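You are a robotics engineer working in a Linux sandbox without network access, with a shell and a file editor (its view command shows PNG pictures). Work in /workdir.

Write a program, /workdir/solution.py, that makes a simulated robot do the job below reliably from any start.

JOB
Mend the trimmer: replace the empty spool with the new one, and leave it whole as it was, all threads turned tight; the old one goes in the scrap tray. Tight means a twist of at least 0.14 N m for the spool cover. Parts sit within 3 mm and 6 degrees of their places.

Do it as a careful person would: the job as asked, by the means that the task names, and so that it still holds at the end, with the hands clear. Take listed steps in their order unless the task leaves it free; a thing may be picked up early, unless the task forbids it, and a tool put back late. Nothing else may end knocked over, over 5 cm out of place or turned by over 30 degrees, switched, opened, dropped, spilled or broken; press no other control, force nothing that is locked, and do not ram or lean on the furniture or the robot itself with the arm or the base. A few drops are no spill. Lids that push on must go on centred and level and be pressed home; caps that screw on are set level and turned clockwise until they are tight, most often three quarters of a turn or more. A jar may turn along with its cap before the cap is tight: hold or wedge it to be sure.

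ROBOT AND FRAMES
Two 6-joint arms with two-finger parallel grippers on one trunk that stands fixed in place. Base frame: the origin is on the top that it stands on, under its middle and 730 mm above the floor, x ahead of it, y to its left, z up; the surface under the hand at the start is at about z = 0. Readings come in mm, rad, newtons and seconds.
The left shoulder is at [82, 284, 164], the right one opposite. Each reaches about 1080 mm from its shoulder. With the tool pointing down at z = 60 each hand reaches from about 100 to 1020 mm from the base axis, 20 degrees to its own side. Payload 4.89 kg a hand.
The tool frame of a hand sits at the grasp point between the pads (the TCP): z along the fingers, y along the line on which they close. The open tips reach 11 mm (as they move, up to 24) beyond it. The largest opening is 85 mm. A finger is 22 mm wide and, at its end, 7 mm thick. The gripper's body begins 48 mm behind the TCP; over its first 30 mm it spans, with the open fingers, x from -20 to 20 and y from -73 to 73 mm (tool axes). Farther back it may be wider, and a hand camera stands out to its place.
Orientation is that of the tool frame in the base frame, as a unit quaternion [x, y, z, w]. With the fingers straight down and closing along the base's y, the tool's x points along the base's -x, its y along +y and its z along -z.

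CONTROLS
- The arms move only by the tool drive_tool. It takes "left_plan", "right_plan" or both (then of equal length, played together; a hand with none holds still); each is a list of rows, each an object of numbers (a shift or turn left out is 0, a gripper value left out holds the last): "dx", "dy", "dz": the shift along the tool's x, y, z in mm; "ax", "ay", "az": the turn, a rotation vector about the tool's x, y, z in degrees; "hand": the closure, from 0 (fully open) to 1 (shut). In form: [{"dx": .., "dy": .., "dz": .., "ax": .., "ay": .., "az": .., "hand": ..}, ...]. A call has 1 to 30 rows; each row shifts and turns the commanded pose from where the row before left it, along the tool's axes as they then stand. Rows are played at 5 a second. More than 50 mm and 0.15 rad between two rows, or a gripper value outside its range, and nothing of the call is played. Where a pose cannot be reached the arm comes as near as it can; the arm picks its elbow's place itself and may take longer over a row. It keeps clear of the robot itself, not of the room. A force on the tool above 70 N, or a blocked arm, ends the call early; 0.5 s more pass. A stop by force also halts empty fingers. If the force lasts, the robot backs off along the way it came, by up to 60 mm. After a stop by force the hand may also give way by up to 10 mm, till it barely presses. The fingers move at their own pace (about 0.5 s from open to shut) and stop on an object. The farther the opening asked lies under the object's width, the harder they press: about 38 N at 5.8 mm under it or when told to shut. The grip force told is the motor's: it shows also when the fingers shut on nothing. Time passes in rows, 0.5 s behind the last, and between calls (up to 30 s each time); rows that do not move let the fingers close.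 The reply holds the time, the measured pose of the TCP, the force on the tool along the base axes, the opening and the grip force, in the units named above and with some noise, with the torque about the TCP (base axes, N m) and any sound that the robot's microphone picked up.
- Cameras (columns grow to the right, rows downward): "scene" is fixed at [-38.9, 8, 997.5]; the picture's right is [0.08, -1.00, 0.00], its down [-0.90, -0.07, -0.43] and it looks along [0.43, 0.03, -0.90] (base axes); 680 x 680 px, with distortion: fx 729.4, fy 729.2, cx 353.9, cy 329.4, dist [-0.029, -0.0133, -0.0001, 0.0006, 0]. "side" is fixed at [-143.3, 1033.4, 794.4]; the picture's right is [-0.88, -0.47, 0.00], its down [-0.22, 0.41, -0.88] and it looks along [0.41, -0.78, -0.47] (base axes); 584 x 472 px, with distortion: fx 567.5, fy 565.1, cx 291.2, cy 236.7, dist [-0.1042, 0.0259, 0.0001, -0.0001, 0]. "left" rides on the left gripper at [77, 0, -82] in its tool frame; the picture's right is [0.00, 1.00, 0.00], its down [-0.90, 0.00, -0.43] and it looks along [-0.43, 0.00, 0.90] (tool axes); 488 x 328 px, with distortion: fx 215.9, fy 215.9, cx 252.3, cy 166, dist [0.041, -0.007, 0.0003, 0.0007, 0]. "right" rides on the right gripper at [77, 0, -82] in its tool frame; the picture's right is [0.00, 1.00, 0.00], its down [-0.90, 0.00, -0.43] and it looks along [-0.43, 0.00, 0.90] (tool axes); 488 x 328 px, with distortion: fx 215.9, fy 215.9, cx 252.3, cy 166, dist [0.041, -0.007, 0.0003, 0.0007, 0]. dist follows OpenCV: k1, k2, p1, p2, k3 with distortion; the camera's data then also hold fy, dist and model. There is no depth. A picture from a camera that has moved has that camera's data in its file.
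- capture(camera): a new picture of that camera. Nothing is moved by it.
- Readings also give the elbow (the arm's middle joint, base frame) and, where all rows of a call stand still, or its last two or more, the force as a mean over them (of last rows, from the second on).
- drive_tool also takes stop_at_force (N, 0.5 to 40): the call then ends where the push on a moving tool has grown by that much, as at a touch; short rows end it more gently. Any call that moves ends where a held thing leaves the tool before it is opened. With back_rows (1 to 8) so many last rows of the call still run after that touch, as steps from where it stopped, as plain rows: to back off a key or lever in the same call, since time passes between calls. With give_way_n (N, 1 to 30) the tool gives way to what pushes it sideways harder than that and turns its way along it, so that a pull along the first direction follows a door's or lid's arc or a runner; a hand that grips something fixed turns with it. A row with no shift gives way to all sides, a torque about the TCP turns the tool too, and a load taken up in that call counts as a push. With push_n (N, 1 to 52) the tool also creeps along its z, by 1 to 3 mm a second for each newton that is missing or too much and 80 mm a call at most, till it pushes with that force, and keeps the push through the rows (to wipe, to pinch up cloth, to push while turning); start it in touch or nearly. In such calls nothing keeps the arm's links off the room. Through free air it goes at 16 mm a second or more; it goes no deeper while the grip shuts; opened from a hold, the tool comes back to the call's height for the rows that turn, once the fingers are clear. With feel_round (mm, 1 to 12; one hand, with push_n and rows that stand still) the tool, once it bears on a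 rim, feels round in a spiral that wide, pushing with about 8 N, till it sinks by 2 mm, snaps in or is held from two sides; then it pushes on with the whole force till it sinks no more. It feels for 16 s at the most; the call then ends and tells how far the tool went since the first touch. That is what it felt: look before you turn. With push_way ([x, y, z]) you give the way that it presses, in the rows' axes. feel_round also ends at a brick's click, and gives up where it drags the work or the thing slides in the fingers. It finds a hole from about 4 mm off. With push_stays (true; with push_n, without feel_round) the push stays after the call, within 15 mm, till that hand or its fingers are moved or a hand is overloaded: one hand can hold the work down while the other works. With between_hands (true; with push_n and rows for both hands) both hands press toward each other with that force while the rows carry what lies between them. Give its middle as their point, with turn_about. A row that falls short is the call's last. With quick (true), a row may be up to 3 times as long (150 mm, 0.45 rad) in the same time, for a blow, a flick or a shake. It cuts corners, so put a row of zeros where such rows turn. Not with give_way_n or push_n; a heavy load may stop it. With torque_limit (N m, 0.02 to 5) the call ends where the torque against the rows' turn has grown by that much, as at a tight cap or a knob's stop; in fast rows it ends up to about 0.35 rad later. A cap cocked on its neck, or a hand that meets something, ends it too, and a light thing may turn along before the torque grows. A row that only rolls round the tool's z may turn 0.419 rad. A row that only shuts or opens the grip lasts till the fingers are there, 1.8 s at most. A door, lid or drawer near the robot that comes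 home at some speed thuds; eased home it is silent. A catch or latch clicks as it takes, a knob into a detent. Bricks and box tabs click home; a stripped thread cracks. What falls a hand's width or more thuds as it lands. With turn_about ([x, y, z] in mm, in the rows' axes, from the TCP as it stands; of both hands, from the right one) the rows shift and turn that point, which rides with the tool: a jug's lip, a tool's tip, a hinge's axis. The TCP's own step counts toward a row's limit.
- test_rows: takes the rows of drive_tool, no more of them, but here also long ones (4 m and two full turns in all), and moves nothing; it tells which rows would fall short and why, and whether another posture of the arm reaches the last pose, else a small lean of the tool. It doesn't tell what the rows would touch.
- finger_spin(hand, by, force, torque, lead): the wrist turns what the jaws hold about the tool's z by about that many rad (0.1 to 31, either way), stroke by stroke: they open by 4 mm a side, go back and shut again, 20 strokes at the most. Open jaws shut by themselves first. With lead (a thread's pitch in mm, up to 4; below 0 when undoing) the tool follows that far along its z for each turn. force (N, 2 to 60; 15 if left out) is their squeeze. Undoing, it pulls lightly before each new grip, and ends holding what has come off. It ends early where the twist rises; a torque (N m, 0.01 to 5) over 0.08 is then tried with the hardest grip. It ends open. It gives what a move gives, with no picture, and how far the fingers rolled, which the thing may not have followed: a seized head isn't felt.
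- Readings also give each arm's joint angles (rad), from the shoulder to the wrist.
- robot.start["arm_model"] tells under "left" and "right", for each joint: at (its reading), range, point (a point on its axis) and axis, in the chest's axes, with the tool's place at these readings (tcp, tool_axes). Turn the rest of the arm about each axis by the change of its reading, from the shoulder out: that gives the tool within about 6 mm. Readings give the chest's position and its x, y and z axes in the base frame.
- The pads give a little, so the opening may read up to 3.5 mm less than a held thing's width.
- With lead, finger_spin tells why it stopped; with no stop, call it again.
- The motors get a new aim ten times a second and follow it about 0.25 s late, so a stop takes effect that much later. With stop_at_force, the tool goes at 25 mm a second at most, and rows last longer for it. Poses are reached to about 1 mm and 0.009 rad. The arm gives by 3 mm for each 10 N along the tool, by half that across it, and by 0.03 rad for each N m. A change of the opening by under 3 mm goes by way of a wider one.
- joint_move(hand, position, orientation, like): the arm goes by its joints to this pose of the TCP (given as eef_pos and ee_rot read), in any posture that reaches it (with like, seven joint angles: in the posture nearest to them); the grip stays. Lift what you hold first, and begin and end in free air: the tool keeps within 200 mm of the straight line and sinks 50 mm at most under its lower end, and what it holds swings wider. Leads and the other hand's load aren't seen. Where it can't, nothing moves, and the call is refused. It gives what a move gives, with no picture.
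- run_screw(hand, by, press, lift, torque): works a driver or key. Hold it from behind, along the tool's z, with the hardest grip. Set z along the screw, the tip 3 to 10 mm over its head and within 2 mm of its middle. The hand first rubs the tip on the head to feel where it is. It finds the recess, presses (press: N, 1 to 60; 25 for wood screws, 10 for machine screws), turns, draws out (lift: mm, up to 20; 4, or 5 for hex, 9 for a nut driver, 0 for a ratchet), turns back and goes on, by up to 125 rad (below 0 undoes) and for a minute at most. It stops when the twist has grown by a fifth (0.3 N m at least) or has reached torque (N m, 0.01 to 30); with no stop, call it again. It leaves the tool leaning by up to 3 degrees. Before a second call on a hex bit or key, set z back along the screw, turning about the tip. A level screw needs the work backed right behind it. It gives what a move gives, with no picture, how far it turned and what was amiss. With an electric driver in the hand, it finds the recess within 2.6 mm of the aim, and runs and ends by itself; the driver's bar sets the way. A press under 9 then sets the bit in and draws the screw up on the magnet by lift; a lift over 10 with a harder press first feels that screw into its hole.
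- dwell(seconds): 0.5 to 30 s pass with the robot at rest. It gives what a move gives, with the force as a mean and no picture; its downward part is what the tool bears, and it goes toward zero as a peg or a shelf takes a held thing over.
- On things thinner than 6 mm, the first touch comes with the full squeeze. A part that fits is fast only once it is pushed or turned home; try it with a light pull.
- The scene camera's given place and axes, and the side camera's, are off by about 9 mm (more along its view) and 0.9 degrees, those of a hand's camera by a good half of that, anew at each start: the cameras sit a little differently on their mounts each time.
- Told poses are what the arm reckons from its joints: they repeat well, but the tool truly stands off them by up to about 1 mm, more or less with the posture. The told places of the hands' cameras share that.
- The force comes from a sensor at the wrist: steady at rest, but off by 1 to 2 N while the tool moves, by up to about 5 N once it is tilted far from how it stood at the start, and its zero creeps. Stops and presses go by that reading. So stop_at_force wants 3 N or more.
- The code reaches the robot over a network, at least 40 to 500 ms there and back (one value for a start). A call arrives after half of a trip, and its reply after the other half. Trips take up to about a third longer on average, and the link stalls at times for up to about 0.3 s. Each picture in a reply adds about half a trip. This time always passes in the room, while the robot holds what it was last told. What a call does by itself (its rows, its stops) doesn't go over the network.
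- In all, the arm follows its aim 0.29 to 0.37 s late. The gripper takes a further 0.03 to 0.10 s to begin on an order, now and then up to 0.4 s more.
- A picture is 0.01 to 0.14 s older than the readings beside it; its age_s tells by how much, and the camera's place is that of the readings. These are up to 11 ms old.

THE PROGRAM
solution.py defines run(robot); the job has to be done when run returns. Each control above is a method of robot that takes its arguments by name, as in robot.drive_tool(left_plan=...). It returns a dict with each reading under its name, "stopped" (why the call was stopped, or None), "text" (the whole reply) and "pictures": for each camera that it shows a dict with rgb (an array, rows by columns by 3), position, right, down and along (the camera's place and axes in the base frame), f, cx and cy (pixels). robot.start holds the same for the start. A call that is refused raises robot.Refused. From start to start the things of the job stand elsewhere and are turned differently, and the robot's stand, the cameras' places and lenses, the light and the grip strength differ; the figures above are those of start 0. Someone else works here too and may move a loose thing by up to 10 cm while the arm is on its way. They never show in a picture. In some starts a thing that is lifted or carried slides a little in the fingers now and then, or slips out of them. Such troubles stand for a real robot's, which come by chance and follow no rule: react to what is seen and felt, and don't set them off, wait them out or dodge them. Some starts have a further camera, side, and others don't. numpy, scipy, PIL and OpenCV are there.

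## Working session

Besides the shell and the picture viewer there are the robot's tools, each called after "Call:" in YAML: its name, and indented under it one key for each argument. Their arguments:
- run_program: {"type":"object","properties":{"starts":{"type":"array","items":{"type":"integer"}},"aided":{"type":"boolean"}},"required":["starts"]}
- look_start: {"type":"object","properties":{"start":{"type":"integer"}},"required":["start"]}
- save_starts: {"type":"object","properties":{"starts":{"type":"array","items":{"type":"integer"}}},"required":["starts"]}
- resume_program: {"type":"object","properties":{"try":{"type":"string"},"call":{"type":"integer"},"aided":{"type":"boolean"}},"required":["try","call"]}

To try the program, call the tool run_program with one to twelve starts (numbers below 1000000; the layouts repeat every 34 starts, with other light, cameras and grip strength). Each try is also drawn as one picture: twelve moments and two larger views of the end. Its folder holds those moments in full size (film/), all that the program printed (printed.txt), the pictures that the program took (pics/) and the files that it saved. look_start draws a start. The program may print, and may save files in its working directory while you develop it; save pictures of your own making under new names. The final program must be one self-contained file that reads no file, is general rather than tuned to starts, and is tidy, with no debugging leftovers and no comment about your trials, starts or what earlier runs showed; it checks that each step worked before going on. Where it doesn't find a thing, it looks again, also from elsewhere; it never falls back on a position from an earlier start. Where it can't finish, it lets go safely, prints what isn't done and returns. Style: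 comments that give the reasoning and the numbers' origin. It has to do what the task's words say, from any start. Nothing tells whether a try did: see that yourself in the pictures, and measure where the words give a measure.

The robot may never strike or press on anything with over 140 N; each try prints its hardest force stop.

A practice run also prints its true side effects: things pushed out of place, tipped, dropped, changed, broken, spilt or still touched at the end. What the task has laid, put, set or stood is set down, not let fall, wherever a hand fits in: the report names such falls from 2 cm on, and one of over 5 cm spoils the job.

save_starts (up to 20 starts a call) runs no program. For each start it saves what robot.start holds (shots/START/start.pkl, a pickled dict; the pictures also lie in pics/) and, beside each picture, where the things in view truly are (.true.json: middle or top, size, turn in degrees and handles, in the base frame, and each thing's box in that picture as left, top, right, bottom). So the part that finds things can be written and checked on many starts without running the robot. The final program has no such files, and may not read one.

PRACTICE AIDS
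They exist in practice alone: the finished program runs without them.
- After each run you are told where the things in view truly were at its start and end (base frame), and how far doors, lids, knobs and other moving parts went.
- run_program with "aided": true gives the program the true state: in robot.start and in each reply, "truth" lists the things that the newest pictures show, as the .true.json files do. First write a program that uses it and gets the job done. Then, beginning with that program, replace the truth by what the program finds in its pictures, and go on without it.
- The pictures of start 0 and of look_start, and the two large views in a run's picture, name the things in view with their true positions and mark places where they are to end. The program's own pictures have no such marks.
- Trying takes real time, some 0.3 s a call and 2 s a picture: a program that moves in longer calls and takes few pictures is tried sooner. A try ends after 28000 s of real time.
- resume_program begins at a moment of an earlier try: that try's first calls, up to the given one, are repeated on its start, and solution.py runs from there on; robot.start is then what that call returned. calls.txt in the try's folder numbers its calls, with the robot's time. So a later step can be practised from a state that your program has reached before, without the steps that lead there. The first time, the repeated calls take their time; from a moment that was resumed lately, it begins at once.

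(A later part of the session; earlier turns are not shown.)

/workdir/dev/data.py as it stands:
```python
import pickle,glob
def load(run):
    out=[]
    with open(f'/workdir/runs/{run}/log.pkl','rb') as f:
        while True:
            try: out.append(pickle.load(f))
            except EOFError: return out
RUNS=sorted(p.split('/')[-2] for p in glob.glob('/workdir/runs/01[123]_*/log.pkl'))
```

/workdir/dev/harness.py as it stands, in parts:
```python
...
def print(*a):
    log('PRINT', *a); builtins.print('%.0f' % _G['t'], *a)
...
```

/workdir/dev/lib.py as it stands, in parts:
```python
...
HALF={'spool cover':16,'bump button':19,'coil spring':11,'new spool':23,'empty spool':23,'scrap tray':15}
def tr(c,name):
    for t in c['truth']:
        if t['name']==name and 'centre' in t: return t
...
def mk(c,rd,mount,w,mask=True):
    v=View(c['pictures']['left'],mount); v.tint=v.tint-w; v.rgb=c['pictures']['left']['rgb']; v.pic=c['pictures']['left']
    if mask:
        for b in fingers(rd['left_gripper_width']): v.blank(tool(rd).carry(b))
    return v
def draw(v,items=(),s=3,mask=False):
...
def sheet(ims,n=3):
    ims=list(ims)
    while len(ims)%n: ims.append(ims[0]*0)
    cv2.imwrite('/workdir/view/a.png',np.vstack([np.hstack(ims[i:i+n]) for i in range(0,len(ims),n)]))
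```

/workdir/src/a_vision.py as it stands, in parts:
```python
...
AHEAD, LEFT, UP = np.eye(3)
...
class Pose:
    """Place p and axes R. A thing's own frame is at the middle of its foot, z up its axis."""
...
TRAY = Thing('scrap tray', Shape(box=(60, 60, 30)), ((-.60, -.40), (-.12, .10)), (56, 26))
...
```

```bash
cd /workdir; ls runs | tail -40; cat runs/015_start24/out.txt | cut -c1-220 | head -150
```

```text
003_start0
004_start0
005_start0
006_start0
007_start0
008_start0
009_start0
010_start0
011_start1
011_start4
011_start8
012_start10
012_start11
012_start2
012_start3
012_start5
012_start6
012_start7
012_start9
013_start12
013_start13
013_start14
013_start15
013_start16
013_start17
013_start18
013_start19
013_start20
013_start21
013_start22
013_start23
014_start24
015_start24
015_start25
   9.2 c5 p2  ranked head 2 w 350 0.68 err [-8.86  2.75 11.4 ] other [0.18] 1.4s
  31.7 c17 p8  ranked new spool 2 w 600 0.61 err [-1.61 -0.07 -1.22] tilt 13/13 at [209.0, -57.0, 32.0] other [0.] 0.7s
  31.7 c17 p8  ranked scrap tray 2 w 600 0.63 err [ 0.67 -4.07 -4.33] tilt 0/0 at [425.0, -145.0, 27.0] other [0.16] 0.1s
  31.7 c17 p8  survey [-2.49  3.13 14.65  0.   -0.    0.  ] [359.43 129.98  12.  ] [ 0.04 -0.13]
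  36.1 c19 p9   support review_head head 0.72 err [-0.61 -0.07  0.  ]
  48.2 c26 p9  closed cover 56.1 [ 0.04 -0.   33.3 ] F [-0.8  0.5  3.5] yaw 0
  99.9 c27 p9   stop finger_spin it has come off its thread and is still held [359.2, 130.1, 134.5] [0.0, -0.1, -0.6] [0.0, -0.01, 0.0] 56.1
 118.5 c36 p9   stop drive_tool stopped in row 8 (left hand): the force on the tool changed by as much [334.2, 309.8, 45.9] [0.1, -0.2, -0.1] [0.03, 0.01, 0.0] 56.1
 118.5 c36 p9  lower cover [334.43 309.98  12.  ] above 0.5 off [-0.34 -0.24] (0,)
 126.5 c41 p10   support review_head head 0.84 err [-0.62  0.18  0.  ]
 137.7 c48 p10  closed button 39.9 [ 0.56 -0.   33.2 ] F [ 0.2 -0.3  1. ] yaw -0
 150.0 c54 p10   stop drive_tool stopped in row 7 (left hand): the force on the tool changed by as much [330.0, -19.4, 45.3] [0.1, -0.1, 0.9] [-0.02, -0.01, 0.01] 39.9
 150.0 c54 p10  lower button [329.43 -20.02  12.  ] above 0.0 off [-0.05  0.76] (0,)
 157.8 c59 p11   support review_head head 0.76 err [-0.55  0.21  0.  ]
 173.8 c70 p11  closed spring 20.1 [ 0.1  0.  27. ] F [ 0.  -0.2  0.3] yaw 0
 189.8 c79 p11   stop drive_tool stopped in row 8 (left hand): the force on the tool changed by as much [424.8, -0.4, 38.8] [0.2, -0.1, 1.4] [-0.02, -0.01, 0.01] 20.1
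 189.8 c79 p11  lower spring [424.43  -0.02  12.  ] above -0.2 off [ 0.22 -0.43] (0,)
 197.7 c84 p12   support review_head head 0.76 err [-0.39 -0.07  0.  ]
 207.9 c90 p12  closed empty spool 30.0 [-0.01 -0.   54.5 ] F [0.  0.  0.2] yaw -0
 214.8 c94 p13   grip empty spool CHANGED [ 0.8  -0.17 65.57] sw 0.4 err [-0.75  0.65  0.03] tilt 0/1 at [510.0, -79.0, 172.0]
 216.7 c96 p14   grip empty spool  [ 0.8  -0.17 65.57] sw 0.4 err [-0.55  0.55  0.33] tilt 0/1 at [510.0, -149.0, 172.0]
 216.7 c96 p14  ranked scrap tray 2 w 150 0.62 err [0.62 0.47 2.02] tilt 0/0 at [425.0, -145.0, 27.0] other [0.14] 0.1s
 226.7 c101 p14   stop drive_tool stopped in row 13 (left hand): the force on the tool changed by as muc [426.8, -144.3, 81.9] [-0.3, -0.2, 0.1] [0.02, -0.04, -0.02] 30.0
 226.7 c101 p14  lower empty spool [ 425.62 -144.53   14.02] above 2.1 off [-0.14  0.32] ()
 236.1 c108 p16  ranked scrap tray 2 w 150 0.20 err [-18.26   0.05   2.45] tilt 0/0 at [425.0, -145.0, 27.0] other [0.15] 0.1s
 240.4 c112 p18  ranked scrap tray 2 w 350 0.80 err [ 0.54  0.17 -1.27] tilt 0/0 at [425.0, -145.0, 27.0] other [0.] 0.1s
 245.7 c116 p20  ranked scrap tray 2 w 150 0.16 err [  1.06 -20.21  -1.93] tilt 0/0 at [425.0, -145.0, 27.0] other [0.15] 0.1s
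 250.0 c120 p22  ranked scrap tray 2 w 350 0.80 err [ 0.8   0.16 -1.43] tilt 0/0 at [425.0, -145.0, 27.0] other [0.] 0.1s
 255.3 c124 p24  ranked scrap tray 2 w 150 0.14 err [ 1.44 18.06 -1.41] tilt 0/0 at [425.0, -145.0, 27.0] other [0.13] 0.1s
 259.6 c128 p26  ranked scrap tray 2 w 350 0.79 err [ 0.72  0.25 -1.5 ] tilt 0/0 at [425.0, -145.0, 27.0] other [0.] 0.1s
 265.0 c132 p28  ranked scrap tray 2 w 150 0.15 err [  0.86 -17.12  -1.7 ] tilt 0/0 at [425.0, -145.0, 27.0] other [0.12] 0.1s
 269.3 c136 p30  ranked scrap tray 2 w 350 0.83 err [ 0.46  0.02 -1.46] tilt 0/0 at [425.0, -145.0, 27.0] other [0.] 0.1s
 269.3 c136 p30 PRINT put the empty spool in the tray: the scrap tray does not stay put
 279.0 c143 p32  ranked empty spool 2 w 150 0.63 err [-1.33  0.02  0.58] tilt 1/0 at [427.0, -144.0, 39.0] other [0.21] 1.5s
 284.4 c146 p33  ranked empty spool 3 w 35 0.67 err [-1.35 -0.    0.7 ] tilt 0/0 at [427.0, -144.0, 39.0] other [0.17] 0.7s
 296.9 c155 p34   support take_loose empty spool 0.61 err [-1.28 -0.25  0.7 ] tilt 0/0 at [427.0, -144.0, 39.0]
 298.7 c156 p34  closed empty spool 30.0 [ 0.05  0.   54.7 ] F [-0.2  0.   0.5] yaw -0
 304.3 c159 p35   grip empty spool  [ 0.05  0.   54.7 ] sw -0.0 err [-1.45 -0.66  0.4 ] tilt 0/0 at [512.0, -74.0, 184.0]
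 306.1 c161 p36   grip empty spool  [ 0.05  0.   54.7 ] sw -0.0 err [-0.55  0.34  1.  ] tilt 0/0 at [511.0, -145.0, 183.0]
 306.1 c161 p36  ranked scrap tray 2 w 150 0.68 err [0.61 0.27 1.93] tilt 0/0 at [425.0, -145.0, 27.0] other [0.16] 0.2s
 318.7 c168 p36   stop drive_tool stopped in row 13 (left hand): the force on the tool changed by as muc [425.8, -145.0, 71.2] [0.1, -0.6, 1.6] [0.04, -0.04, 0.0] 30.0
 318.7 c168 p36  lower empty spool [ 425.61 -144.73   13.93] above 2.6 off [ 0.14 -0.27] ()
 327.7 c175 p38  ranked scrap tray 2 w 150 0.18 err [ 1.1  17.05 -0.8 ] tilt 0/0 at [425.0, -145.0, 27.0] other [0.16] 0.1s
 332.0 c179 p40  ranked scrap tray 2 w 350 0.80 err [ 0.67 -0.05 -1.89] tilt 0/0 at [425.0, -145.0, 27.0] other [0.] 0.1s
 337.3 c183 p42  ranked scrap tray 2 w 150 0.28 err [14.9  -0.47  1.6 ] tilt 0/0 at [425.0, -145.0, 27.0] other [0.11] 0.1s
 341.7 c187 p44  ranked scrap tray 2 w 350 0.82 err [ 0.81  0.19 -2.81] tilt 0/0 at [425.0, -145.0, 27.0] other [0.] 0.1s
 347.0 c191 p46  ranked scrap tray 2 w 150 0.16 err [ 1.1  16.72 -0.68] tilt 0/0 at [425.0, -145.0, 27.0] other [0.11] 0.1s
 351.3 c195 p48  ranked scrap tray 2 w 350 0.81 err [ 0.67 -0.13 -1.68] tilt 0/0 at [425.0, -145.0, 27.0] other [0.] 0.1s
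 356.6 c199 p50  ranked scrap tray 2 w 150 0.18 err [ 1.27 17.09 -0.2 ] tilt 0/0 at [425.0, -145.0, 27.0] other [0.14] 0.1s
 360.9 c203 p52  ranked scrap tray 2 w 350 0.81 err [ 0.42  0.26 -1.2 ] tilt 0/0 at [425.0, -145.0, 27.0] other [0.] 0.1s
 360.9 c203 p52 PRINT put the empty spool in the tray: the scrap tray does not stay put
 370.3 c210 p54  ranked empty spool 2 w 150 0.62 err [-1.05 -0.03  0.1 ] tilt 1/0 at [427.0, -145.0, 39.0] other [0.18] 1.5s
 375.6 c213 p55  ranked empty spool 3 w 35 0.62 err [-1.2   0.09  0.63] tilt 0/0 at [427.0, -145.0, 39.0] other [0.19] 0.5s
 386.7 c221 p56   support take_loose empty spool 0.63 err [-1.16  0.08  0.63] tilt 0/0 at [427.0, -145.0, 39.0]
 388.6 c222 p56  closed empty spool 30.0 [-0.12  0.   53.97] F [ 0.1 -0.3  0.6] yaw -0
 394.1 c225 p57   grip empty spool  [-0.12  0.   53.97] sw 0.2 err [-0.6  -0.16  0.33] tilt 0/0 at [512.0, -74.0, 183.0]
 396.0 c227 p58   grip empty spool  [-0.12  0.   53.97] sw 0.2 err [-1.2  -0.06  0.73] tilt 0/0 at [512.0, -144.0, 183.0]
 396.0 c227 p58  ranked scrap tray 2 w 150 0.70 err [0.81 0.13 1.9 ] tilt 0/0 at [425.0, -145.0, 27.0] other [0.14] 0.1s
 407.3 c233 p58   stop drive_tool stopped in row 13 (left hand): the force on the tool changed by as muc [425.7, -145.2, 70.5] [0.2, -0.8, 1.2] [0.07, -0.01, 0.01] 30.0
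 407.3 c233 p58  lower empty spool [ 425.81 -144.87   13.9 ] above 2.5 off [-0.2  -0.44] ()
 416.5 c240 p60  ranked scrap tray 2 w 150 0.18 err [ 1.15 17.35 -0.55] tilt 0/0 at [425.0, -145.0, 27.0] other [0.13] 0.1s
 421.2 c244 p62  ranked scrap tray 2 w 350 0.84 err [ 0.49  0.29 -2.35] tilt 0/0 at [425.0, -145.0, 27.0] other [0.] 0.1s
 426.5 c248 p64  ranked scrap tray 2 w 150 0.26 err [17.56  0.54 -1.4 ] tilt 0/0 at [425.0, -145.0, 27.0] other [0.16] 0.1s
 431.2 c252 p66  ranked scrap tray 2 w 350 0.81 err [ 0.61  0.35 -2.1 ] tilt 0/0 at [425.0, -145.0, 27.0] other [0.] 0.1s
 436.6 c256 p68  ranked scrap tray 2 w 150 0.18 err [ 1.1  17.4   0.77] tilt 0/0 at [425.0, -145.0, 27.0] other [0.17] 0.1s
 441.3 c260 p70  ranked scrap tray 2 w 350 0.83 err [ 0.34  0.26 -2.4 ] tilt 0/0 at [425.0, -145.0, 27.0] other [0.] 0.1s
 446.6 c264 p72  ranked scrap tray 2 w 150 0.17 err [ 1.28 17.56 -1.28] tilt 0/0 at [425.0, -145.0, 27.0] other [0.14] 0.1s
 451.3 c268 p74  ranked scrap tray 2 w 350 0.83 err [ 0.16  0.15 -2.13] tilt 0/0 at [425.0, -145.0, 27.0] other [0.] 0.1s
 451.3 c268 p74 PRINT put the empty spool in the tray: the scrap tray does not stay put
 460.6 c275 p76  ranked empty spool 2 w 150 0.60 err [-0.5  -0.14  0.13] tilt 1/0 at [426.0, -145.0, 39.0] other [0.18] 1.3s
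 465.7 c278 p77  ranked empty spool 3 w 35 0.62 err [-0.56 -0.15  0.11] tilt 1/0 at [426.0, -145.0, 39.0] other [0.16] 0.7s
 478.2 c287 p78   support take_loose empty spool 0.65 err [-0.81  0.04  0.11] tilt 1/0 at [426.0, -145.0, 39.0]
 480.1 c288 p78  closed empty spool 30.0 [-0.19 -0.   54.3 ] F [ 0.1 -0.6  0.3] yaw -0
 485.8 c291 p79   grip empty spool  [-0.19 -0.   54.3 ] sw -0.0 err [-0.88  0.56 -0.19] tilt 0/1 at [512.0, -74.0, 186.0]
 488.0 c293 p80   grip empty spool  [-0.19 -0.   54.3 ] sw -0.0 err [-0.54  0.26 -0.09] tilt 0/1 at [512.0, -144.0, 185.0]
 488.0 c293 p80  ranked scrap tray 2 w 150 0.70 err [1.21 0.15 2.15] tilt 0/0 at [425.0, -145.0, 27.0] other [0.11] 0.1s
 498.1 c298 p80   stop drive_tool stopped in row 14 (left hand): the force on the tool changed by as muc [426.4, -145.1, 70.3] [0.2, -0.4, 1.6] [-0.05, -0.05, 0.0] 30.0
 498.1 c298 p80  lower empty spool [ 426.21 -144.85   14.15] above 1.7 off [ 0.59 -0.25] ()
 506.9 c305 p82  ranked scrap tray 2 w 150 0.22 err [17.87  0.54 -1.46] tilt 0/0 at [425.0, -145.0, 27.0] other [0.17] 0.1s
 511.3 c309 p84  ranked scrap tray 2 w 350 0.83 err [ 0.41  0.25 -2.23] tilt 0/0 at [425.0, -145.0, 27.0] other [0.] 0.1s
 516.5 c313 p86  ranked scrap tray 2 w 150 0.13 err [  0.85 -17.77  -2.47] tilt 0/0 at [425.0, -145.0, 27.0] other [0.13] 0.1s
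 520.9 c317 p88  ranked scrap tray 2 w 350 0.80 err [ 0.65 -0.01 -2.47] tilt 0/0 at [425.0, -145.0, 27.0] other [0.] 0.1s
 526.2 c321 p90  ranked scrap tray 2 w 150 0.16 err [ 1.24 16.85 -2.07] tilt 0/0 at [425.0, -145.0, 27.0] other [0.12] 0.1s
 530.5 c325 p92  ranked scrap tray 2 w 350 0.83 err [ 0.5  -0.04 -1.35] tilt 0/0 at [425.0, -145.0, 27.0] other [0.] 0.1s
 535.8 c329 p94  ranked scrap tray 2 w 150 0.13 err [ 1.22 18.55 -1.21] tilt 0/0 at [425.0, -145.0, 27.0] other [0.13] 0.1s
 540.1 c333 p96  ranked scrap tray 2 w 350 0.81 err [ 0.11  0.24 -1.29] tilt 0/0 at [425.0, -145.0, 27.0] other [0.] 0.1s
 540.1 c333 p96 PRINT put the empty spool in the tray: the scrap tray does not stay put
 549.4 c340 p98  ranked empty spool 2 w 150 0.59 err [-1.31  0.11  0.11] tilt 1/0 at [428.0, -145.0, 39.0] other [0.21] 1.3s
 554.5 c343 p99  ranked empty spool 3 w 35 0.64 err [-1.45  0.28  0.45] tilt 1/0 at [428.0, -145.0, 39.0] other [0.2] 0.6s
 564.6 c350 p100   support take_loose empty spool 0.65 err [-1.43  0.13  0.45] tilt 1/0 at [428.0, -145.0, 39.0]
 566.4 c351 p100  closed empty spool 30.0 [-0.16  0.   54.16] F [ 0.  -0.4  2.7] yaw -0
 571.2 c354 p101   grip empty spool  [-0.16  0.   54.16] sw 0.1 err [-0.79 -0.64  0.14] tilt 0/1 at [512.0, -74.0, 184.0]
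 573.0 c356 p102   grip empty spool  [-0.16  0.   54.16] sw 0.1 err [-1.29 -0.54  0.64] tilt 0/1 at [512.0, -144.0, 183.0]
 573.0 c356 p102  ranked scrap tray 2 w 150 0.75 err [ 1.06 -0.23  1.62] tilt 0/0 at [425.0, -145.0, 27.0] other [0.12] 0.1s
 585.5 c363 p102   stop drive_tool stopped in row 13 (left hand): the force on the tool changed by as muc [426.5, -144.9, 71.0] [0.2, -0.4, 1.4] [-0.02, -0.05, 0.01] 29.7
 585.5 c363 p102  lower empty spool [ 426.06 -145.23   13.62] above 3.0 off [0.27 0.22] ()
 595.0 c370 p104  ranked scrap tray 2 w 150 0.24 err [14.65 -0.45  2.52] tilt 0/0 at [425.0, -145.0, 27.0] other [0.1] 0.2s
 599.4 c374 p106  ranked scrap tray 2 w 350 0.84 err [ 0.72 -0.02 -2.25] tilt 0/0 at [425.0, -145.0, 27.0] other [0.] 0.1s
 604.7 c378 p108  ranked scrap tray 2 w 150 0.18 err [ 1.23 16.58 -1.21] tilt 0/0 at [425.0, -145.0, 27.0] other [0.15] 0.1s
 609.0 c382 p110  ranked scrap tray 2 w 350 0.82 err [ 0.52  0.24 -2.44] tilt 0/0 at [425.0, -145.0, 27.0] other [0.] 0.1s
 614.3 c386 p112  ranked scrap tray 2 w 150 0.16 err [ 1.13 16.94 -0.55] tilt 0/0 at [425.0, -145.0, 27.0] other [0.14] 0.1s
 618.6 c390 p114  ranked scrap tray 2 w 350 0.82 err [ 0.63  0.18 -2.06] tilt 0/0 at [425.0, -145.0, 27.0] other [0.] 0.1s
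 623.9 c394 p116  ranked scrap tray 2 w 150 0.13 err [  0.87 -18.26  -0.57] tilt 0/0 at [425.0, -145.0, 27.0] other [0.11] 0.1s
 628.2 c398 p118  ranked scrap tray 2 w 350 0.81 err [ 0.87  0.05 -2.05] tilt 0/0 at [425.0, -145.0, 27.0] other [0.] 0.1s
 628.2 c398 p118 PRINT put the empty spool in the tray: the scrap tray does not stay put
 637.5 c405 p120  ranked empty spool 2 w 150 0.62 err [-0.36  0.04  0.62] tilt 0/0 at [427.0, -145.0, 39.0] other [0.22] 1.2s
 642.5 c408 p121  ranked empty spool 3 w 35 0.60 err [-0.34  0.08  0.82] tilt 0/0 at [427.0, -145.0, 39.0] other [0.17] 0.6s
 654.9 c417 p122   support take_loose empty spool 0.63 err [-0.36  0.12  0.82] tilt 0/0 at [427.0, -145.0, 39.0]
 656.9 c418 p122  closed empty spool 29.7 [-0.36 -0.   54.88] F [ 0.1 -0.6  0.1] yaw -0
 662.5 c421 p123   grip empty spool CHANGED [-0.64 -0.12 56.16] sw 0.7 err [-0.54  0.44 -0.56] tilt 1/0 at [512.0, -76.0, 183.0]
 664.4 c423 p124   grip empty spool  [-0.64 -0.12 56.16] sw 0.7 err [-0.64 -0.26 -0.96] tilt 1/0 at [512.0, -145.0, 183.0]
 664.4 c423 p124  ranked scrap tray 2 w 150 0.73 err [0.97 0.29 2.13] tilt 0/0 at [425.0, -145.0, 27.0] other [0.12] 0.1s
 676.9 c430 p124   stop drive_tool stopped in row 14 (left hand): the force on the tool changed by as muc [425.4, -144.7, 71.5] [-0.1, -0.5, 1.6] [0.1, 0.0, -0.01] 29.7
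 676.9 c430 p124  lower empty spool [ 425.97 -144.71   14.13] above 1.0 off [-0.38 -0.12] ()
 686.1 c437 p126  ranked scrap tray 2 w 150 0.28 err [18.59  0.42 -1.76] tilt 0/0 at [425.0, -145.0, 27.0] other [0.1] 0.1s
 690.4 c441 p128  ranked scrap tray 2 w 350 0.80 err [ 0.23 -0.13 -2.26] tilt 0/0 at [425.0, -145.0, 27.0] other [0.] 0.1s
 695.9 c445 p130  ranked scrap tray 2 w 150 0.17 err [ 1.27 17.13 -0.54] tilt 0/0 at [425.0, -145.0, 27.0] other [0.15] 0.1s
 700.2 c449 p132  ranked scrap tray 2 w 350 0.78 err [-0.21 -0.18 -0.02] tilt 0/0 at [425.0, -145.0, 27.0] other [0.] 0.1s
 705.4 c453 p134  ranked scrap tray 2 w 150 0.17 err [ 0.92 17.69  0.15] tilt 0/0 at [425.0, -145.0, 27.0] other [0.13] 0.1s
 709.7 c457 p136  ranked scrap tray 2 w 350 0.80 err [ 0.36 -0.1  -1.11] tilt 0/0 at [425.0, -145.0, 27.0] other [0.] 0.1s
 715.1 c461 p138  ranked scrap tray 2 w 150 0.20 err [16.74 -0.75  1.63] tilt 0/0 at [425.0, -145.0, 27.0] other [0.14] 0.2s
 719.4 c465 p140  ranked scrap tray 2 w 350 0.78 err [ 0.43  0.13 -1.48] tilt 0/0 at [425.0, -145.0, 27.0] other [0.] 0.1s
 719.4 c465 p140 PRINT put the empty spool in the tray: the scrap tray does not stay put
 728.7 c472 p142  ranked empty spool 2 w 150 0.64 err [-0.39  0.58  0.61] tilt 1/0 at [426.0, -145.0, 39.0] other [0.22] 1.4s
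 733.9 c475 p143  ranked empty spool 3 w 35 0.62 err [-0.41  0.57  0.48] tilt 1/0 at [426.0, -145.0, 39.0] other [0.18] 0.6s
 743.7 c482 p144   support take_loose empty spool 0.67 err [-0.34  0.6   0.48] tilt 1/0 at [426.0, -145.0, 39.0]
 745.5 c483 p144  closed empty spool 29.7 [ 0.13  0.   54.91] F [-0.1 -0.1  1.2] yaw -0
 751.1 c486 p145   grip empty spool  [ 0.13  0.   54.91] sw -0.2 err [-0.3   0.14 -0.01] tilt 0/1 at [512.0, -75.0, 184.0]
 753.0 c488 p146   grip empty spool  [ 0.13  0.   54.91] sw -0.2 err [-0.7  -0.26 -0.21] tilt 0/1 at [512.0, -145.0, 184.0]
 753.0 c488 p146  ranked scrap tray 2 w 150 0.74 err [0.76 0.02 1.86] tilt 0/0 at [425.0, -145.0, 27.0] other [0.12] 0.1s
 765.5 c495 p146   stop drive_tool stopped in row 14 (left hand): the force on the tool changed by as muc [425.8, -145.4, 71.2] [0.2, -0.4, 1.0] [-0.01, -0.03, 0.02] 29.7
 765.5 c495 p146  lower empty spool [ 425.76 -144.98   13.86] above 2.3 off [ 0.13 -0.64] ()
 774.3 c502 p148  ranked scrap tray 2 w 150 0.23 err [18.12  0.63 -1.5 ] tilt 0/0 at [425.0, -145.0, 27.0] other [0.21] 0.1s
 778.6 c506 p150  ranked scrap tray 2 w 350 0.72 err [ 0.91  0.   -1.51] tilt 0/0 at [425.0, -145.0, 27.0] other [0.] 0.1s
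 783.9 c510 p152  ranked scrap tray 2 w 150 0.19 err [-18.08  -0.06   1.67] tilt 0/0 at [425.0, -145.0, 27.0] other [0.19] 0.1s
 788.2 c514 p154  ranked scrap tray 2 w 350 0.75 err [ 0.14 -0.29 -6.28] tilt 0/0 at [425.0, -145.0, 27.0] other [0.] 0.1s
 793.5 c518 p156  ranked scrap tray 2 w 150 0.21 err [-18.09  -0.11   1.71] tilt 0/0 at [425.0, -145.0, 27.0] other [0.17] 0.1s
 797.7 c522 p158  ranked scrap tray 2 w 350 0.79 err [ 0.75 -0.45 -1.65] tilt 0/0 at [425.0, -145.0, 27.0] other [0.] 0.1s
 803.0 c526 p160  ranked scrap tray 2 w 150 0.22 err [18.21  0.49 -1.2 ] tilt 0/0 at [425.0, -145.0, 27.0] other [0.13] 0.1s
 807.4 c530 p162  ranked scrap tray 2 w 350 0.81 err [-0.11  0.12 -2.49] tilt 0/0 at [425.0, -145.0, 27.0] other [0.] 0.1s
 807.4 c530 p162 PRINT put the empty spool in the tray: the scrap tray does not stay put
 816.6 c537 p164  ranked empty spool 2 w 150 0.62 err [-1.1  -0.21 -0.12] tilt 1/0 at [427.0, -145.0, 39.0] other [0.19] 1.0s
 821.5 c540 p165  ranked empty spool 3 w 35 0.63 err [-1.16 -0.1   0.27] tilt 1/0 at [427.0, -145.0, 39.0] other [0.18] 0.6s
 836.3 c551 p166   support take_loose empty spool 0.69 err [-1.23 -0.15  0.27] tilt 1/0 at [427.0, -145.0, 39.0]
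 838.1 c552 p166  closed empty spool 29.7 [ 0.82  0.   54.02] F [-0.5  0.   0.7] yaw 0
 843.9 c555 p167   grip empty spool  [ 0.82  0.   54.02] sw -0.3 err [-0.99  0.16 -0.02] tilt 0/1 at [511.0, -75.0, 185.0]
 846.1 c557 p168   grip empty spool  [ 0.82  0.   54.02] sw -0.3 err [-0.92  0.46  0.38] tilt 0/1 at [511.0, -145.0, 184.0]
 846.1 c557 p168  ranked scrap tray 2 w 150 0.69 err [1.05 0.22 1.93] tilt 0/0 at [425.0, -145.0, 27.0] other [0.14] 0.1s
 855.0 c561 p168   stop drive_tool stopped in row 14 (left hand): the force on the tool changed by as muc [427.0, -145.0, 70.6] [0.0, -0.4, 1.8] [-0.06, -0.07, 0.02] 29.7
 855.0 c561 p168  lower empty spool [ 426.05 -144.78   13.93] above 2.5 off [ 0.55 -0.22] ()
```

```bash
cd /workdir; cat runs/015_start25/out.txt | cut -c1-200 | head -170; ls runs/015_start25; cat dev/e4.py
```

```text
   8.5 c5 p2  ranked head 2 w 350 0.63 err [-7.08 -1.31  0.91] other [0.12] 1.7s
  29.8 c17 p8  ranked new spool 2 w 600 0.76 err [ 1.1   1.15 -0.12] tilt 0/0 at [231.0, -23.0, 35.0] other [0.16] 0.7s
  29.8 c17 p8  ranked scrap tray 2 w 600 0.60 err [ 2.94 -0.72 -3.78] tilt 0/0 at [425.0, -145.0, 27.0] other [0.] 0.1s
  29.8 c17 p8  survey [ 0.78  4.3   4.04 -0.01  0.01 -0.  ] [360.59 131.    12.  ] [ 0.08 -0.22]
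  34.0 c19 p9   support review_head head 0.69 err [0.52 1.11 0.  ]
  43.2 c25 p9  closed cover 55.9 [ 0.05  0.   33.9 ] F [-2.4 -3.   3.2] yaw 0
  93.4 c26 p9   stop finger_spin it has come off its thread and is still held [359.1, 131.4, 136.2] [0.7, -0.6, -0.4] [0.08, 0.08, 0.0] 55.9
 110.4 c35 p9   stop drive_tool stopped in row 7 (left hand): the force on the tool changed by as much [336.0, 311.2, 46.7] [0.7, -0.7, 1.3] [0.14, 0.0, -0.01] 55.9
 110.4 c35 p9  lower cover [335.59 311.    12.  ] above 0.7 off [0.37 0.2 ] (0,)
 119.1 c40 p10   support review_head head 0.81 err [1.12 1.45 0.  ]
 133.4 c51 p10  closed button 40.0 [ 0.15  0.   33.6 ] F [ 0.6 -0.3  0.5] yaw -0
 145.7 c58 p10   stop drive_tool stopped in row 7 (left hand): the force on the tool changed by as much [345.5, -13.9, 45.7] [0.4, -0.5, 2.0] [0.09, 0.04, -0.01] 40.0
 145.7 c58 p10  lower button [345.59 -14.    12.  ] above 0.1 off [-0.37  0.1 ] (0,)
 152.7 c63 p11   support review_head head 0.76 err [0.9  1.18 0.  ]
 168.1 c75 p11  closed spring 20.0 [ 0.55  0.   27.  ] F [ 0.1 -0.2  0.8] yaw 0
 182.8 c84 p11   stop drive_tool stopped in row 8 (left hand): the force on the tool changed by as much [436.5, 6.3, 38.9] [0.1, -0.1, 0.7] [-0.01, -0.02, 0.02] 20.0
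 182.8 c84 p11  lower spring [435.59   6.    12.  ] above -0.1 off [0.42 0.3 ] (0,)
 190.1 c89 p12   support review_head head 0.72 err [1.12 1.11 0.  ]
 199.3 c95 p12  closed empty spool 30.0 [-0.11  0.   54.6 ] F [-0.1 -0.8  0.5] yaw -0
 205.7 c99 p13   grip empty spool  [-0.11  0.   54.6 ] sw -0.1 err [ 1.62  0.5  -0.1 ] tilt 0/0 at [511.0, -77.0, 183.0]
 207.3 c101 p14   grip empty spool  [-0.11  0.   54.6 ] sw -0.1 err [ 1.42  0.8  -0.9 ] tilt 0/0 at [511.0, -147.0, 184.0]
 207.3 c101 p14  ranked scrap tray 2 w 150 0.76 err [2.37 0.05 2.24] tilt 0/0 at [425.0, -145.0, 27.0] other [0.12] 0.1s
 215.6 c105 p14   stop drive_tool stopped in row 13 (left hand): the force on the tool changed by as muc [426.8, -145.0, 69.9] [0.5, -0.7, 1.2] [0.11, 0.06, 0.01] 29.6
 215.6 c105 p14  lower empty spool [ 427.37 -144.95   14.24] above 1.1 off [-0.35 -0.05] ()
 223.6 c112 p16  ranked scrap tray 2 w 150 0.24 err [17.94 -0.29  0.3 ] tilt 0/0 at [425.0, -145.0, 27.0] other [0.2] 0.2s
 227.4 c116 p18  ranked scrap tray 2 w 350 0.67 err [7.46 0.54 4.87] tilt 0/0 at [425.0, -145.0, 27.0] other [] 0.1s
 232.2 c120 p20  ranked scrap tray 2 w 150 0.21 err [-15.66   0.2    1.42] tilt 0/0 at [425.0, -145.0, 27.0] other [0.19] 0.1s
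 236.1 c124 p22  ranked scrap tray 2 w 350 0.41 err [19.85  1.41 -4.06] tilt 0/0 at [425.0, -145.0, 27.0] other [0.27] 0.1s
 240.9 c128 p24  ranked scrap tray 2 w 150 0.38 err [21.2  -0.2  -0.12] tilt 0/0 at [425.0, -145.0, 27.0] other [0.15] 0.2s
 245.5 c132 p26  ranked new spool 2 w 150 0.75 err [ 0.79  0.85 -0.14] tilt 0/0 at [231.0, -23.0, 35.0] other [0.15] 0.4s
 249.2 c135 p27  ranked new spool 3 w 35 0.76 err [ 0.78  0.77 -0.2 ] tilt 0/0 at [231.0, -23.0, 35.0] other [0.15] 0.6s
 261.4 c145 p28   support take_loose new spool 0.66 err [ 0.8   0.48 -0.2 ] tilt 0/0 at [231.0, -23.0, 35.0]
 263.1 c146 p28  closed new spool 30.0 [ 0.43 -0.   53.9 ] F [-0.4  0.4  0.8] yaw 0
 268.6 c149 p29   grip new spool CHANGED [-0.45  0.03 54.99] sw -1.3 err [ 2.13  0.83 -0.3 ] tilt 1/0 at [442.0, 131.0, 184.0]
 268.6 c149 p29   support review_head head 0.61 err [1.15 1.08 0.  ]
 280.4 c156 p29   stop drive_tool stopped in row 21 (left hand): the force on the tool changed by as muc [358.8, 130.9, 124.5] [0.5, -0.5, 0.0] [0.06, -0.03, 0.0] 30.0
 280.4 c156 p29  lower new spool [360.15 131.08  70.  ] above -0.6 off [ 0.32 -0.03] ()
 284.4 c160 p30   support review_head head 0.66 err [0.82 1.17 0.  ]
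 284.4 c160 p30   support put_on_head new spool 0.66 err [1.52 1.12 0.  ] tilt 0/0 at [358.0, 130.0, 93.0]
 287.7 c164 p32  ranked spring 2 w 150 0.41 err [1.18 0.79 0.03] tilt 0/0 at [435.0, 6.0, 23.0] other [0.13] 0.6s
 292.1 c167 p33  ranked spring 3 w 35 0.41 err [ 0.84  0.89 -0.01] tilt 0/0 at [435.0, 6.0, 23.0] other [0.06] 0.3s
 302.0 c175 p34   support take_loose spring 0.54 err [ 0.56  0.58 -0.01] tilt 0/0 at [435.0, 6.0, 23.0]
 303.9 c176 p34  closed spring 20.0 [ 0.16 -0.   27.81] F [-0.1  0.   0.5] yaw -0
 309.0 c179 p35   grip spring  [ 0.16 -0.   27.81] sw -0.0 err [-0.26  0.57 -0.01] tilt 0/1 at [444.0, 130.0, 199.0]
 309.0 c179 p35   support review_head head 0.57 err [0.07 1.09 0.  ]
 319.0 c186 p35   stop drive_tool stopped in row 9 (left hand): the force on the tool changed by as much [359.5, 130.6, 143.4] [-0.4, -0.1, 1.5] [-0.02, -0.06, 0.0] 20.0
 319.0 c186 p35  lower spring [359.07 131.09 116.  ] above -0.4 off [ 0.28 -0.55] ()
 322.9 c190 p36   support review_head head 0.69 err [0.56 1.21 0.  ]
 322.9 c190 p36   support put_on_head spring 0.54 err [-0.1  1.  -0. ] tilt 0/0 at [359.0, 130.0, 127.0]
 326.1 c194 p38  ranked button 2 w 150 0.67 err [ 0.86  0.51 -0.06] tilt 0/0 at [345.0, -14.0, 31.0] other [0.] 0.4s
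 330.3 c197 p39  ranked button 3 w 35 0.69 err [ 0.78  0.42 -0.22] tilt 0/0 at [345.0, -14.0, 31.0] other [0.] 0.5s
 343.4 c208 p40   support take_loose button 0.66 err [ 1.24  0.47 -0.22] tilt 0/0 at [345.0, -14.0, 31.0]
 345.1 c209 p40  closed button 40.0 [-0.18  0.   33.01] F [-0.4 -0.4  1. ] yaw 0
 351.6 c212 p41   grip button CHANGED [-1.78  0.03 31.65] sw 8.0 err [0.05 0.36 0.37] tilt 8/0 at [444.0, 132.0, 202.0]
 351.6 c212 p41   support review_head head 0.65 err [0.6  0.84 0.  ]
 361.3 c219 p41   stop drive_tool stopped in row 9 (left hand): the force on the tool changed by as much [362.5, 130.8, 150.3] [1.2, -0.5, 0.9] [0.04, 0.07, -0.01] 39.2
 361.3 c219 p41  lower button [359.6  130.84 110.  ] above 8.6 off [0.17 0.06] ()
 361.3 c219 p41 PRINT put the button on: the button does not go home
 365.7 c223 p42   grip button  [-1.78  0.03 31.65] sw 8.0 err [0.37 0.16 0.86] tilt 8/0 at [443.0, 131.0, 201.0]
 365.7 c223 p42   support review_head head 0.63 err [0.4  0.98 0.  ]
 372.3 c227 p42   stop drive_tool stopped in row 9 (left hand): the force on the tool changed by as much [362.0, 131.1, 150.1] [0.1, -0.4, 1.5] [0.04, -0.03, -0.01] 39.2
 372.3 c227 p42  lower button [359.4  130.98 110.  ] above 8.3 off [0.13 0.09] ()
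 372.3 c227 p42 PRINT put the button on: the button does not go home
 376.6 c231 p43   grip button CHANGED [-7.63 -0.12 35.16] sw 19.1 err [ 2.27 -0.03 -4.14] tilt 19/0 at [444.0, 131.0, 202.0]
 376.6 c231 p43   support review_head head 0.64 err [ 0.5   0.72 -0.  ]
 382.3 c235 p43   stop drive_tool stopped in row 4 (left hand): the force on the tool changed by as much [364.6, 130.9, 173.7] [2.0, 0.3, 1.1] [-0.03, 0.17, 0.02] 39.2
 382.3 c235 p43  lower button [359.5  130.72 110.  ] above 27.9 off [0.36 0.12] ()
 382.3 c235 p43 PRINT put the button on: the button does not go home
 386.2 c239 p44   grip button  [-7.63 -0.12 35.16] sw 19.1 err [ 2.11  0.2  -4.24] tilt 19/0 at [443.0, 130.0, 202.0]
 386.2 c239 p44   support review_head head 0.68 err [ 0.6   1.03 -0.  ]
 391.8 c243 p44   stop drive_tool stopped in row 4 (left hand): the force on the tool changed by as much [364.2, 130.8, 173.5] [1.9, -0.1, 1.9] [0.02, 0.13, 0.0] 39.2
 391.8 c243 p44  lower button [359.6  131.03 110.  ] above 27.7 off [ 0.16 -0.22] ()
 391.8 c243 p44 PRINT put the button on: the button does not go home
 396.4 c247 p45   grip button  [-7.63 -0.12 35.16] sw 19.1 err [ 2.54  0.54 -4.14] tilt 20/0 at [443.0, 131.0, 202.0]
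 396.4 c247 p45   support review_head head 0.64 err [ 0.18  0.95 -0.  ]
 402.0 c251 p45   stop drive_tool stopped in row 4 (left hand): the force on the tool changed by as much [363.6, 131.2, 173.9] [1.4, -0.3, 1.5] [0.06, 0.1, -0.02] 39.2
 402.0 c251 p45  lower button [359.18 130.95 110.  ] above 28.1 off [-0.1  -0.09] ()
 402.0 c251 p45 PRINT put the button on: the button does not go home
 406.0 c255 p46   grip button  [-7.63 -0.12 35.16] sw 19.1 err [ 2.17  0.48 -4.24] tilt 19/0 at [443.0, 131.0, 202.0]
 406.0 c255 p46   support review_head head 0.68 err [0.44 0.76 0.  ]
 411.5 c259 p46   stop drive_tool stopped in row 4 (left hand): the force on the tool changed by as much [363.5, 131.0, 173.6] [1.9, -0.5, 1.3] [0.07, 0.21, -0.01] 39.2
 411.5 c259 p46  lower button [359.44 130.76 110.  ] above 27.8 off [-0.32  0.26] ()
 411.5 c259 p46 PRINT put the button on: the button does not go home
 415.5 c263 p47   grip button  [-7.63 -0.12 35.16] sw 19.1 err [ 2.41  0.84 -4.24] tilt 19/0 at [443.0, 130.0, 202.0]
 415.5 c263 p47   support review_head head 0.65 err [0.29 0.81 0.  ]
 422.1 c268 p47   stop drive_tool stopped in row 4 (left hand): the force on the tool changed by as much [364.2, 131.1, 173.6] [2.1, -0.2, 1.6] [0.04, 0.17, 0.0] 39.2
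 422.1 c268 p47  lower button [359.29 130.81 110.  ] above 27.8 off [0.24 0.02] ()
 422.1 c268 p47 PRINT put the button on: the button does not go home
 426.3 c272 p48   grip button  [-7.63 -0.12 35.16] sw 19.1 err [ 1.98  0.61 -3.84] tilt 20/1 at [443.0, 130.0, 202.0]
 426.3 c272 p48   support review_head head 0.64 err [0.22 0.83 0.  ]
 433.9 c277 p48   stop drive_tool stopped in row 10 (left hand): the force on the tool changed by as muc [364.5, 130.6, 153.0] [2.4, -0.2, 1.5] [-0.01, 0.15, 0.01] 39.2
 433.9 c277 p48  lower button [359.22 130.83 110.  ] above 7.2 off [ 0.91 -0.28] ()
 433.9 c277 p48 PRINT put the button on: the button does not go home
 436.8 c279 p48 PRINT Not done: put the button on; put the cover on; tighten the cover
 436.8 c279 p48 cpu 9
calls.txt
film
film.png
log.pkl
out.txt
pics
printed.txt
solution.py
class Lost(Exception): pass
def run(robot):
    a = Arm(robot, 'left'); b = Arm(robot, 'right')
    try: job(robot, a, b)
    except Lost as e:
        print('LOST', e)
        a.grip(85); a.go([a.cp[0], a.cp[1], 260]); a.go(a.cp, down(0)); tell(a.snap('lost')); tell(a.snap('lost', 'scene'))
def job(robot, a, b):
    b.go([420, -380, 420]); b.show('right')
    last = {}
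    def see(name, tag):
        r = a.snap(tag)
        for t in r['truth']:
            if 'centre' in t:
                c = np.array(t['centre'])
                if t['name'] in last and np.linalg.norm(last[t['name']] - c) > 3 and t['name'] != held[0]: print('  moved', t['name'], last[t['name']], c, t['yaw'] if 'yaw' in t else '', t.get('tilt'), 'at', tag, r.get('time', a.r['time']))
                last[t['name']] = c
        t = [t for t in r['truth'] if t['name'] == name and 'centre' in t]
        if not t:
            t = [t for t in a.snap(tag + ' scene', 'scene')['truth'] if t['name'] == name and 'centre' in t]
            print('  not in view', name, tag)
            if not t: raise Lost('unseen ' + name)
        return t[0]
    held = [None]
    for t in robot.start['truth']:
        if 'centre' in t: last[t['name']] = np.array(t['centre'])
    def mv(p, R=None, **k):
        a.go(p, R, **k)
        if a.r['stopped'] and 'stop_at_force' not in k:
            a.show('STOPPED')
            if held[0]:
                a.still(); a.show()
                if a.get('gripper_width') < 10: raise Lost(held[0])
    def up(z): mv([a.cp[0], a.cp[1], z])
    def inhand(name, tag):
        t = see(name, 'hand ' + name + ' ' + tag)
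        off = a.R.T @ (np.array(t['centre']) - a.p)
        print('  in hand', name, tag, off, t['tilt'], t['foot_top_z'], a.get('gripper_width'), a.get('grasp_force'))
        if a.get('gripper_width') < 10: raise Lost(name)
        return np.array(t['centre']) - a.p
    GR = {'spool cover': (18, 72), 'bump button': (21, 60), 'coil spring': (16, 45), 'empty spool': (31, 55), 'new spool': (31, 55)}
    def pick(name, z):
        h, w = GR[name]
        c = last.get(name, last['bump button'])
        a.grip(w); mv([c[0], c[1], z], down(0)); t = see(name, 'far ' + name)
        for i in range(3):
            c = np.array(t['centre'])
            mv([c[0], c[1], z]); mv([c[0], c[1], c[2] + h + 45]); t = see(name, 'near ' + name)
            if np.linalg.norm(np.array(t['centre']) - c) < 3: break
            up(z)
        c = np.array(t['centre']); ax = np.array([0, 0, 1.])
        R = down(0)
        if t['tilt'] > 3:
            print('  tilted', t)
            R = Rot.from_euler('y', -t['tilt'], degrees=True).as_matrix() @ R; ax = -R[:, 2]
            mv(c + ax * (h + 45), R); see(name, 'tilt ' + name)
        exact(a, c + ax * h); a.grip(0); a.show('grip ' + name); held[0] = name
        if a.get('gripper_width') < 10: raise Lost('missed ' + name)
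        inhand(name, 'gripped')
        mv([a.cp[0], a.cp[1], z], step=15); inhand(name, 'lifted'); mv(a.cp, down(0))
    def put(name, xy, zfree, zseat, z):
        mv([xy[0], xy[1], z]); off = inhand(name, 'over')
        exact(a, np.r_[xy, zfree] - off); off = inhand(name, 'near')
        a.go(np.r_[xy, zseat - 6] - off, step=4, stop_at_force=5); a.show('put ' + name)
    def release(name, z):
        a.grip(GR[name][1]); held[0] = None; last.pop(name); up(a.cp[2] + 45); t = see(name, 'put ' + name); print('  put', t['centre'], t['tilt']); up(z)
    def retry(name, z, then):
        for i in range(3):
            try:
                pick(name, z); then(); return
            except Lost as e:
                print('LOST', e); held[0] = None; a.grip(70); up(230); mv(a.cp, down(0)); t = see(name, 'lost ' + name); print('  LOST lies', t)
                if t['tilt'] > 20: raise
    c = last['bump button']; x, y = c[:2]
    mv([x - 40, y, 330], down(0)); see('bump button', 'survey')
    for yaw, z in ((0, 200), (-110, 200), (0, 260), (110, 200)):
        mv([x, y, z], down(yaw)); t = see('bump button', 'calib')
    x, y = t['centre'][:2]
    mv([x, y, 200], down(0)); a.grip(70); exact(a, [x, y, 124.5]); a.grip(0); held[0] = 'spool cover'
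    a.r = robot.finger_spin(hand='left', by=-20, force=30, lead=-3); a.sync(); a.show('spin')
    inhand('spool cover', 'off'); mv([a.cp[0], a.cp[1], 200], step=15); inhand('spool cover', 'lifted'); mv(a.cp, down(0))
    P = {'spool cover': [410, y + 260], 'bump button': [410, y + 140], 'coil spring': [300, y + 170]}
    put('spool cover', P['spool cover'], 40, 28, 200); release('spool cover', 200)
    retry('bump button', 200, lambda: put('bump button', P['bump button'], 50, 31, 200)); release('bump button', 200)
    last['coil spring'] = np.array([x, y, 127.]); last['empty spool'] = np.array([x, y, 93.])
    retry('coil spring', 200, lambda: put('coil spring', P['coil spring'], 42, 23, 200)); release('coil spring', 200)
    for p in ([x - 20, y + 220, 300], [x - 20, y, 300], [x - 20, y - 200, 300]):
        mv(p); see('trimmer head', 'wide')
    t = last['scrap tray'] if 'scrap tray' in last else np.array([425, y - 275, 0])
    mv([t[0], t[1], 200]); t = see('scrap tray', 'tray')['centre']
    pick('empty spool', 210); mv([t[0], t[1], 210]); t = see('scrap tray', 'tray')['centre']
    put('empty spool', t[:2], 80, 39, 210); release('empty spool', 200)
    mv([x, y, 200]); t = see('trimmer head', 'bare'); mv([x, y, 170]); t = see('trimmer head', 'bare'); up(200)
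    x, y = t['centre'][0] - 35, t['centre'][1]
    for name, zf, zs in (('new spool', 165, 93), ('coil spring', 152, 127), ('bump button', 167, 129), ('spool cover', 174, 112)):
        retry(name, 215, lambda: put(name, [x, y], zf, zs, 215))
        if name != 'spool cover': release(name, 215)
    for k in range(4):
        a.grip(66); a.go(a.cp, down(0)); a.go(a.cp, down(100)); a.grip(0)
        a.drive([{'az': 8.0, 'dz': 3 / 45}] * 30, torque_limit=0.1); a.show('turn')
        if a.r['stopped']: break
    for i in range(16):
        a.drive([{'az': 2.0}] + [{}] * 3); print(a.r['left_torque'][2], end=' ')
        if a.r['left_torque'][2] > 0.38: break
    a.show('tight'); a.grip(75); held[0] = None; up(200); mv(a.cp, down(0)); tell(a.snap('end'), 'spool', 'button', 'head')
```

```bash
cd /workdir/dev; cat >> lib.py <<'EOF'
def mk5(e,mask=True):
    who,c,rd,mount,w=e
    return mk(c,rd,mount,w,mask)
def tpose(c,name):
    t=tr(c,name); return Pose(np.array(t['centre'],float)-UP*HALF[name])
EOF
cat > u1.py <<'EOF'
from lib import *
ims=[]
for run,ks in (('015_start24',(13,15,17)),('015_start25',(13,15,19))):
    L=load(run)
    for k in ks:
        v=mk5(L[k]); t=tr(L[k][1],'scrap tray'); print(t)
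        ims.append(draw(v,[(TRAY.shape,tpose(L[k][1],'scrap tray'))],s=1.3,mask=True))
sheet(ims)
EOF
python u1.py
```

```text
{'name': 'scrap tray', 'centre': [425.0, -145.0, 27.0], 'size': [125.0, 125.0, 30.0], 'yaw': -90.0, 'tilt': 0, 'foot_top_z': [12.0, 42.0]}
{'name': 'scrap tray', 'centre': [425.0, -145.0, 27.0], 'size': [125.0, 125.0, 30.0], 'yaw': -90.0, 'tilt': 0, 'foot_top_z': [12.0, 42.0]}
{'name': 'scrap tray', 'centre': [425.0, -145.0, 27.0], 'size': [125.0, 125.0, 30.0], 'yaw': -90.0, 'tilt': 0, 'foot_top_z': [12.0, 42.0]}
{'name': 'scrap tray', 'centre': [425.0, -145.0, 27.0], 'size': [125.0, 125.0, 30.0], 'yaw': -90.0, 'tilt': 0, 'foot_top_z': [12.0, 42.0]}
{'name': 'scrap tray', 'centre': [425.0, -145.0, 27.0], 'size': [125.0, 125.0, 30.0], 'yaw': -90.0, 'tilt': 0, 'foot_top_z': [12.0, 42.0]}
{'name': 'scrap tray', 'centre': [425.0, -145.0, 27.0], 'size': [125.0, 125.0, 30.0], 'yaw': -90.0, 'tilt': 0, 'foot_top_z': [12.0, 42.0]}
```

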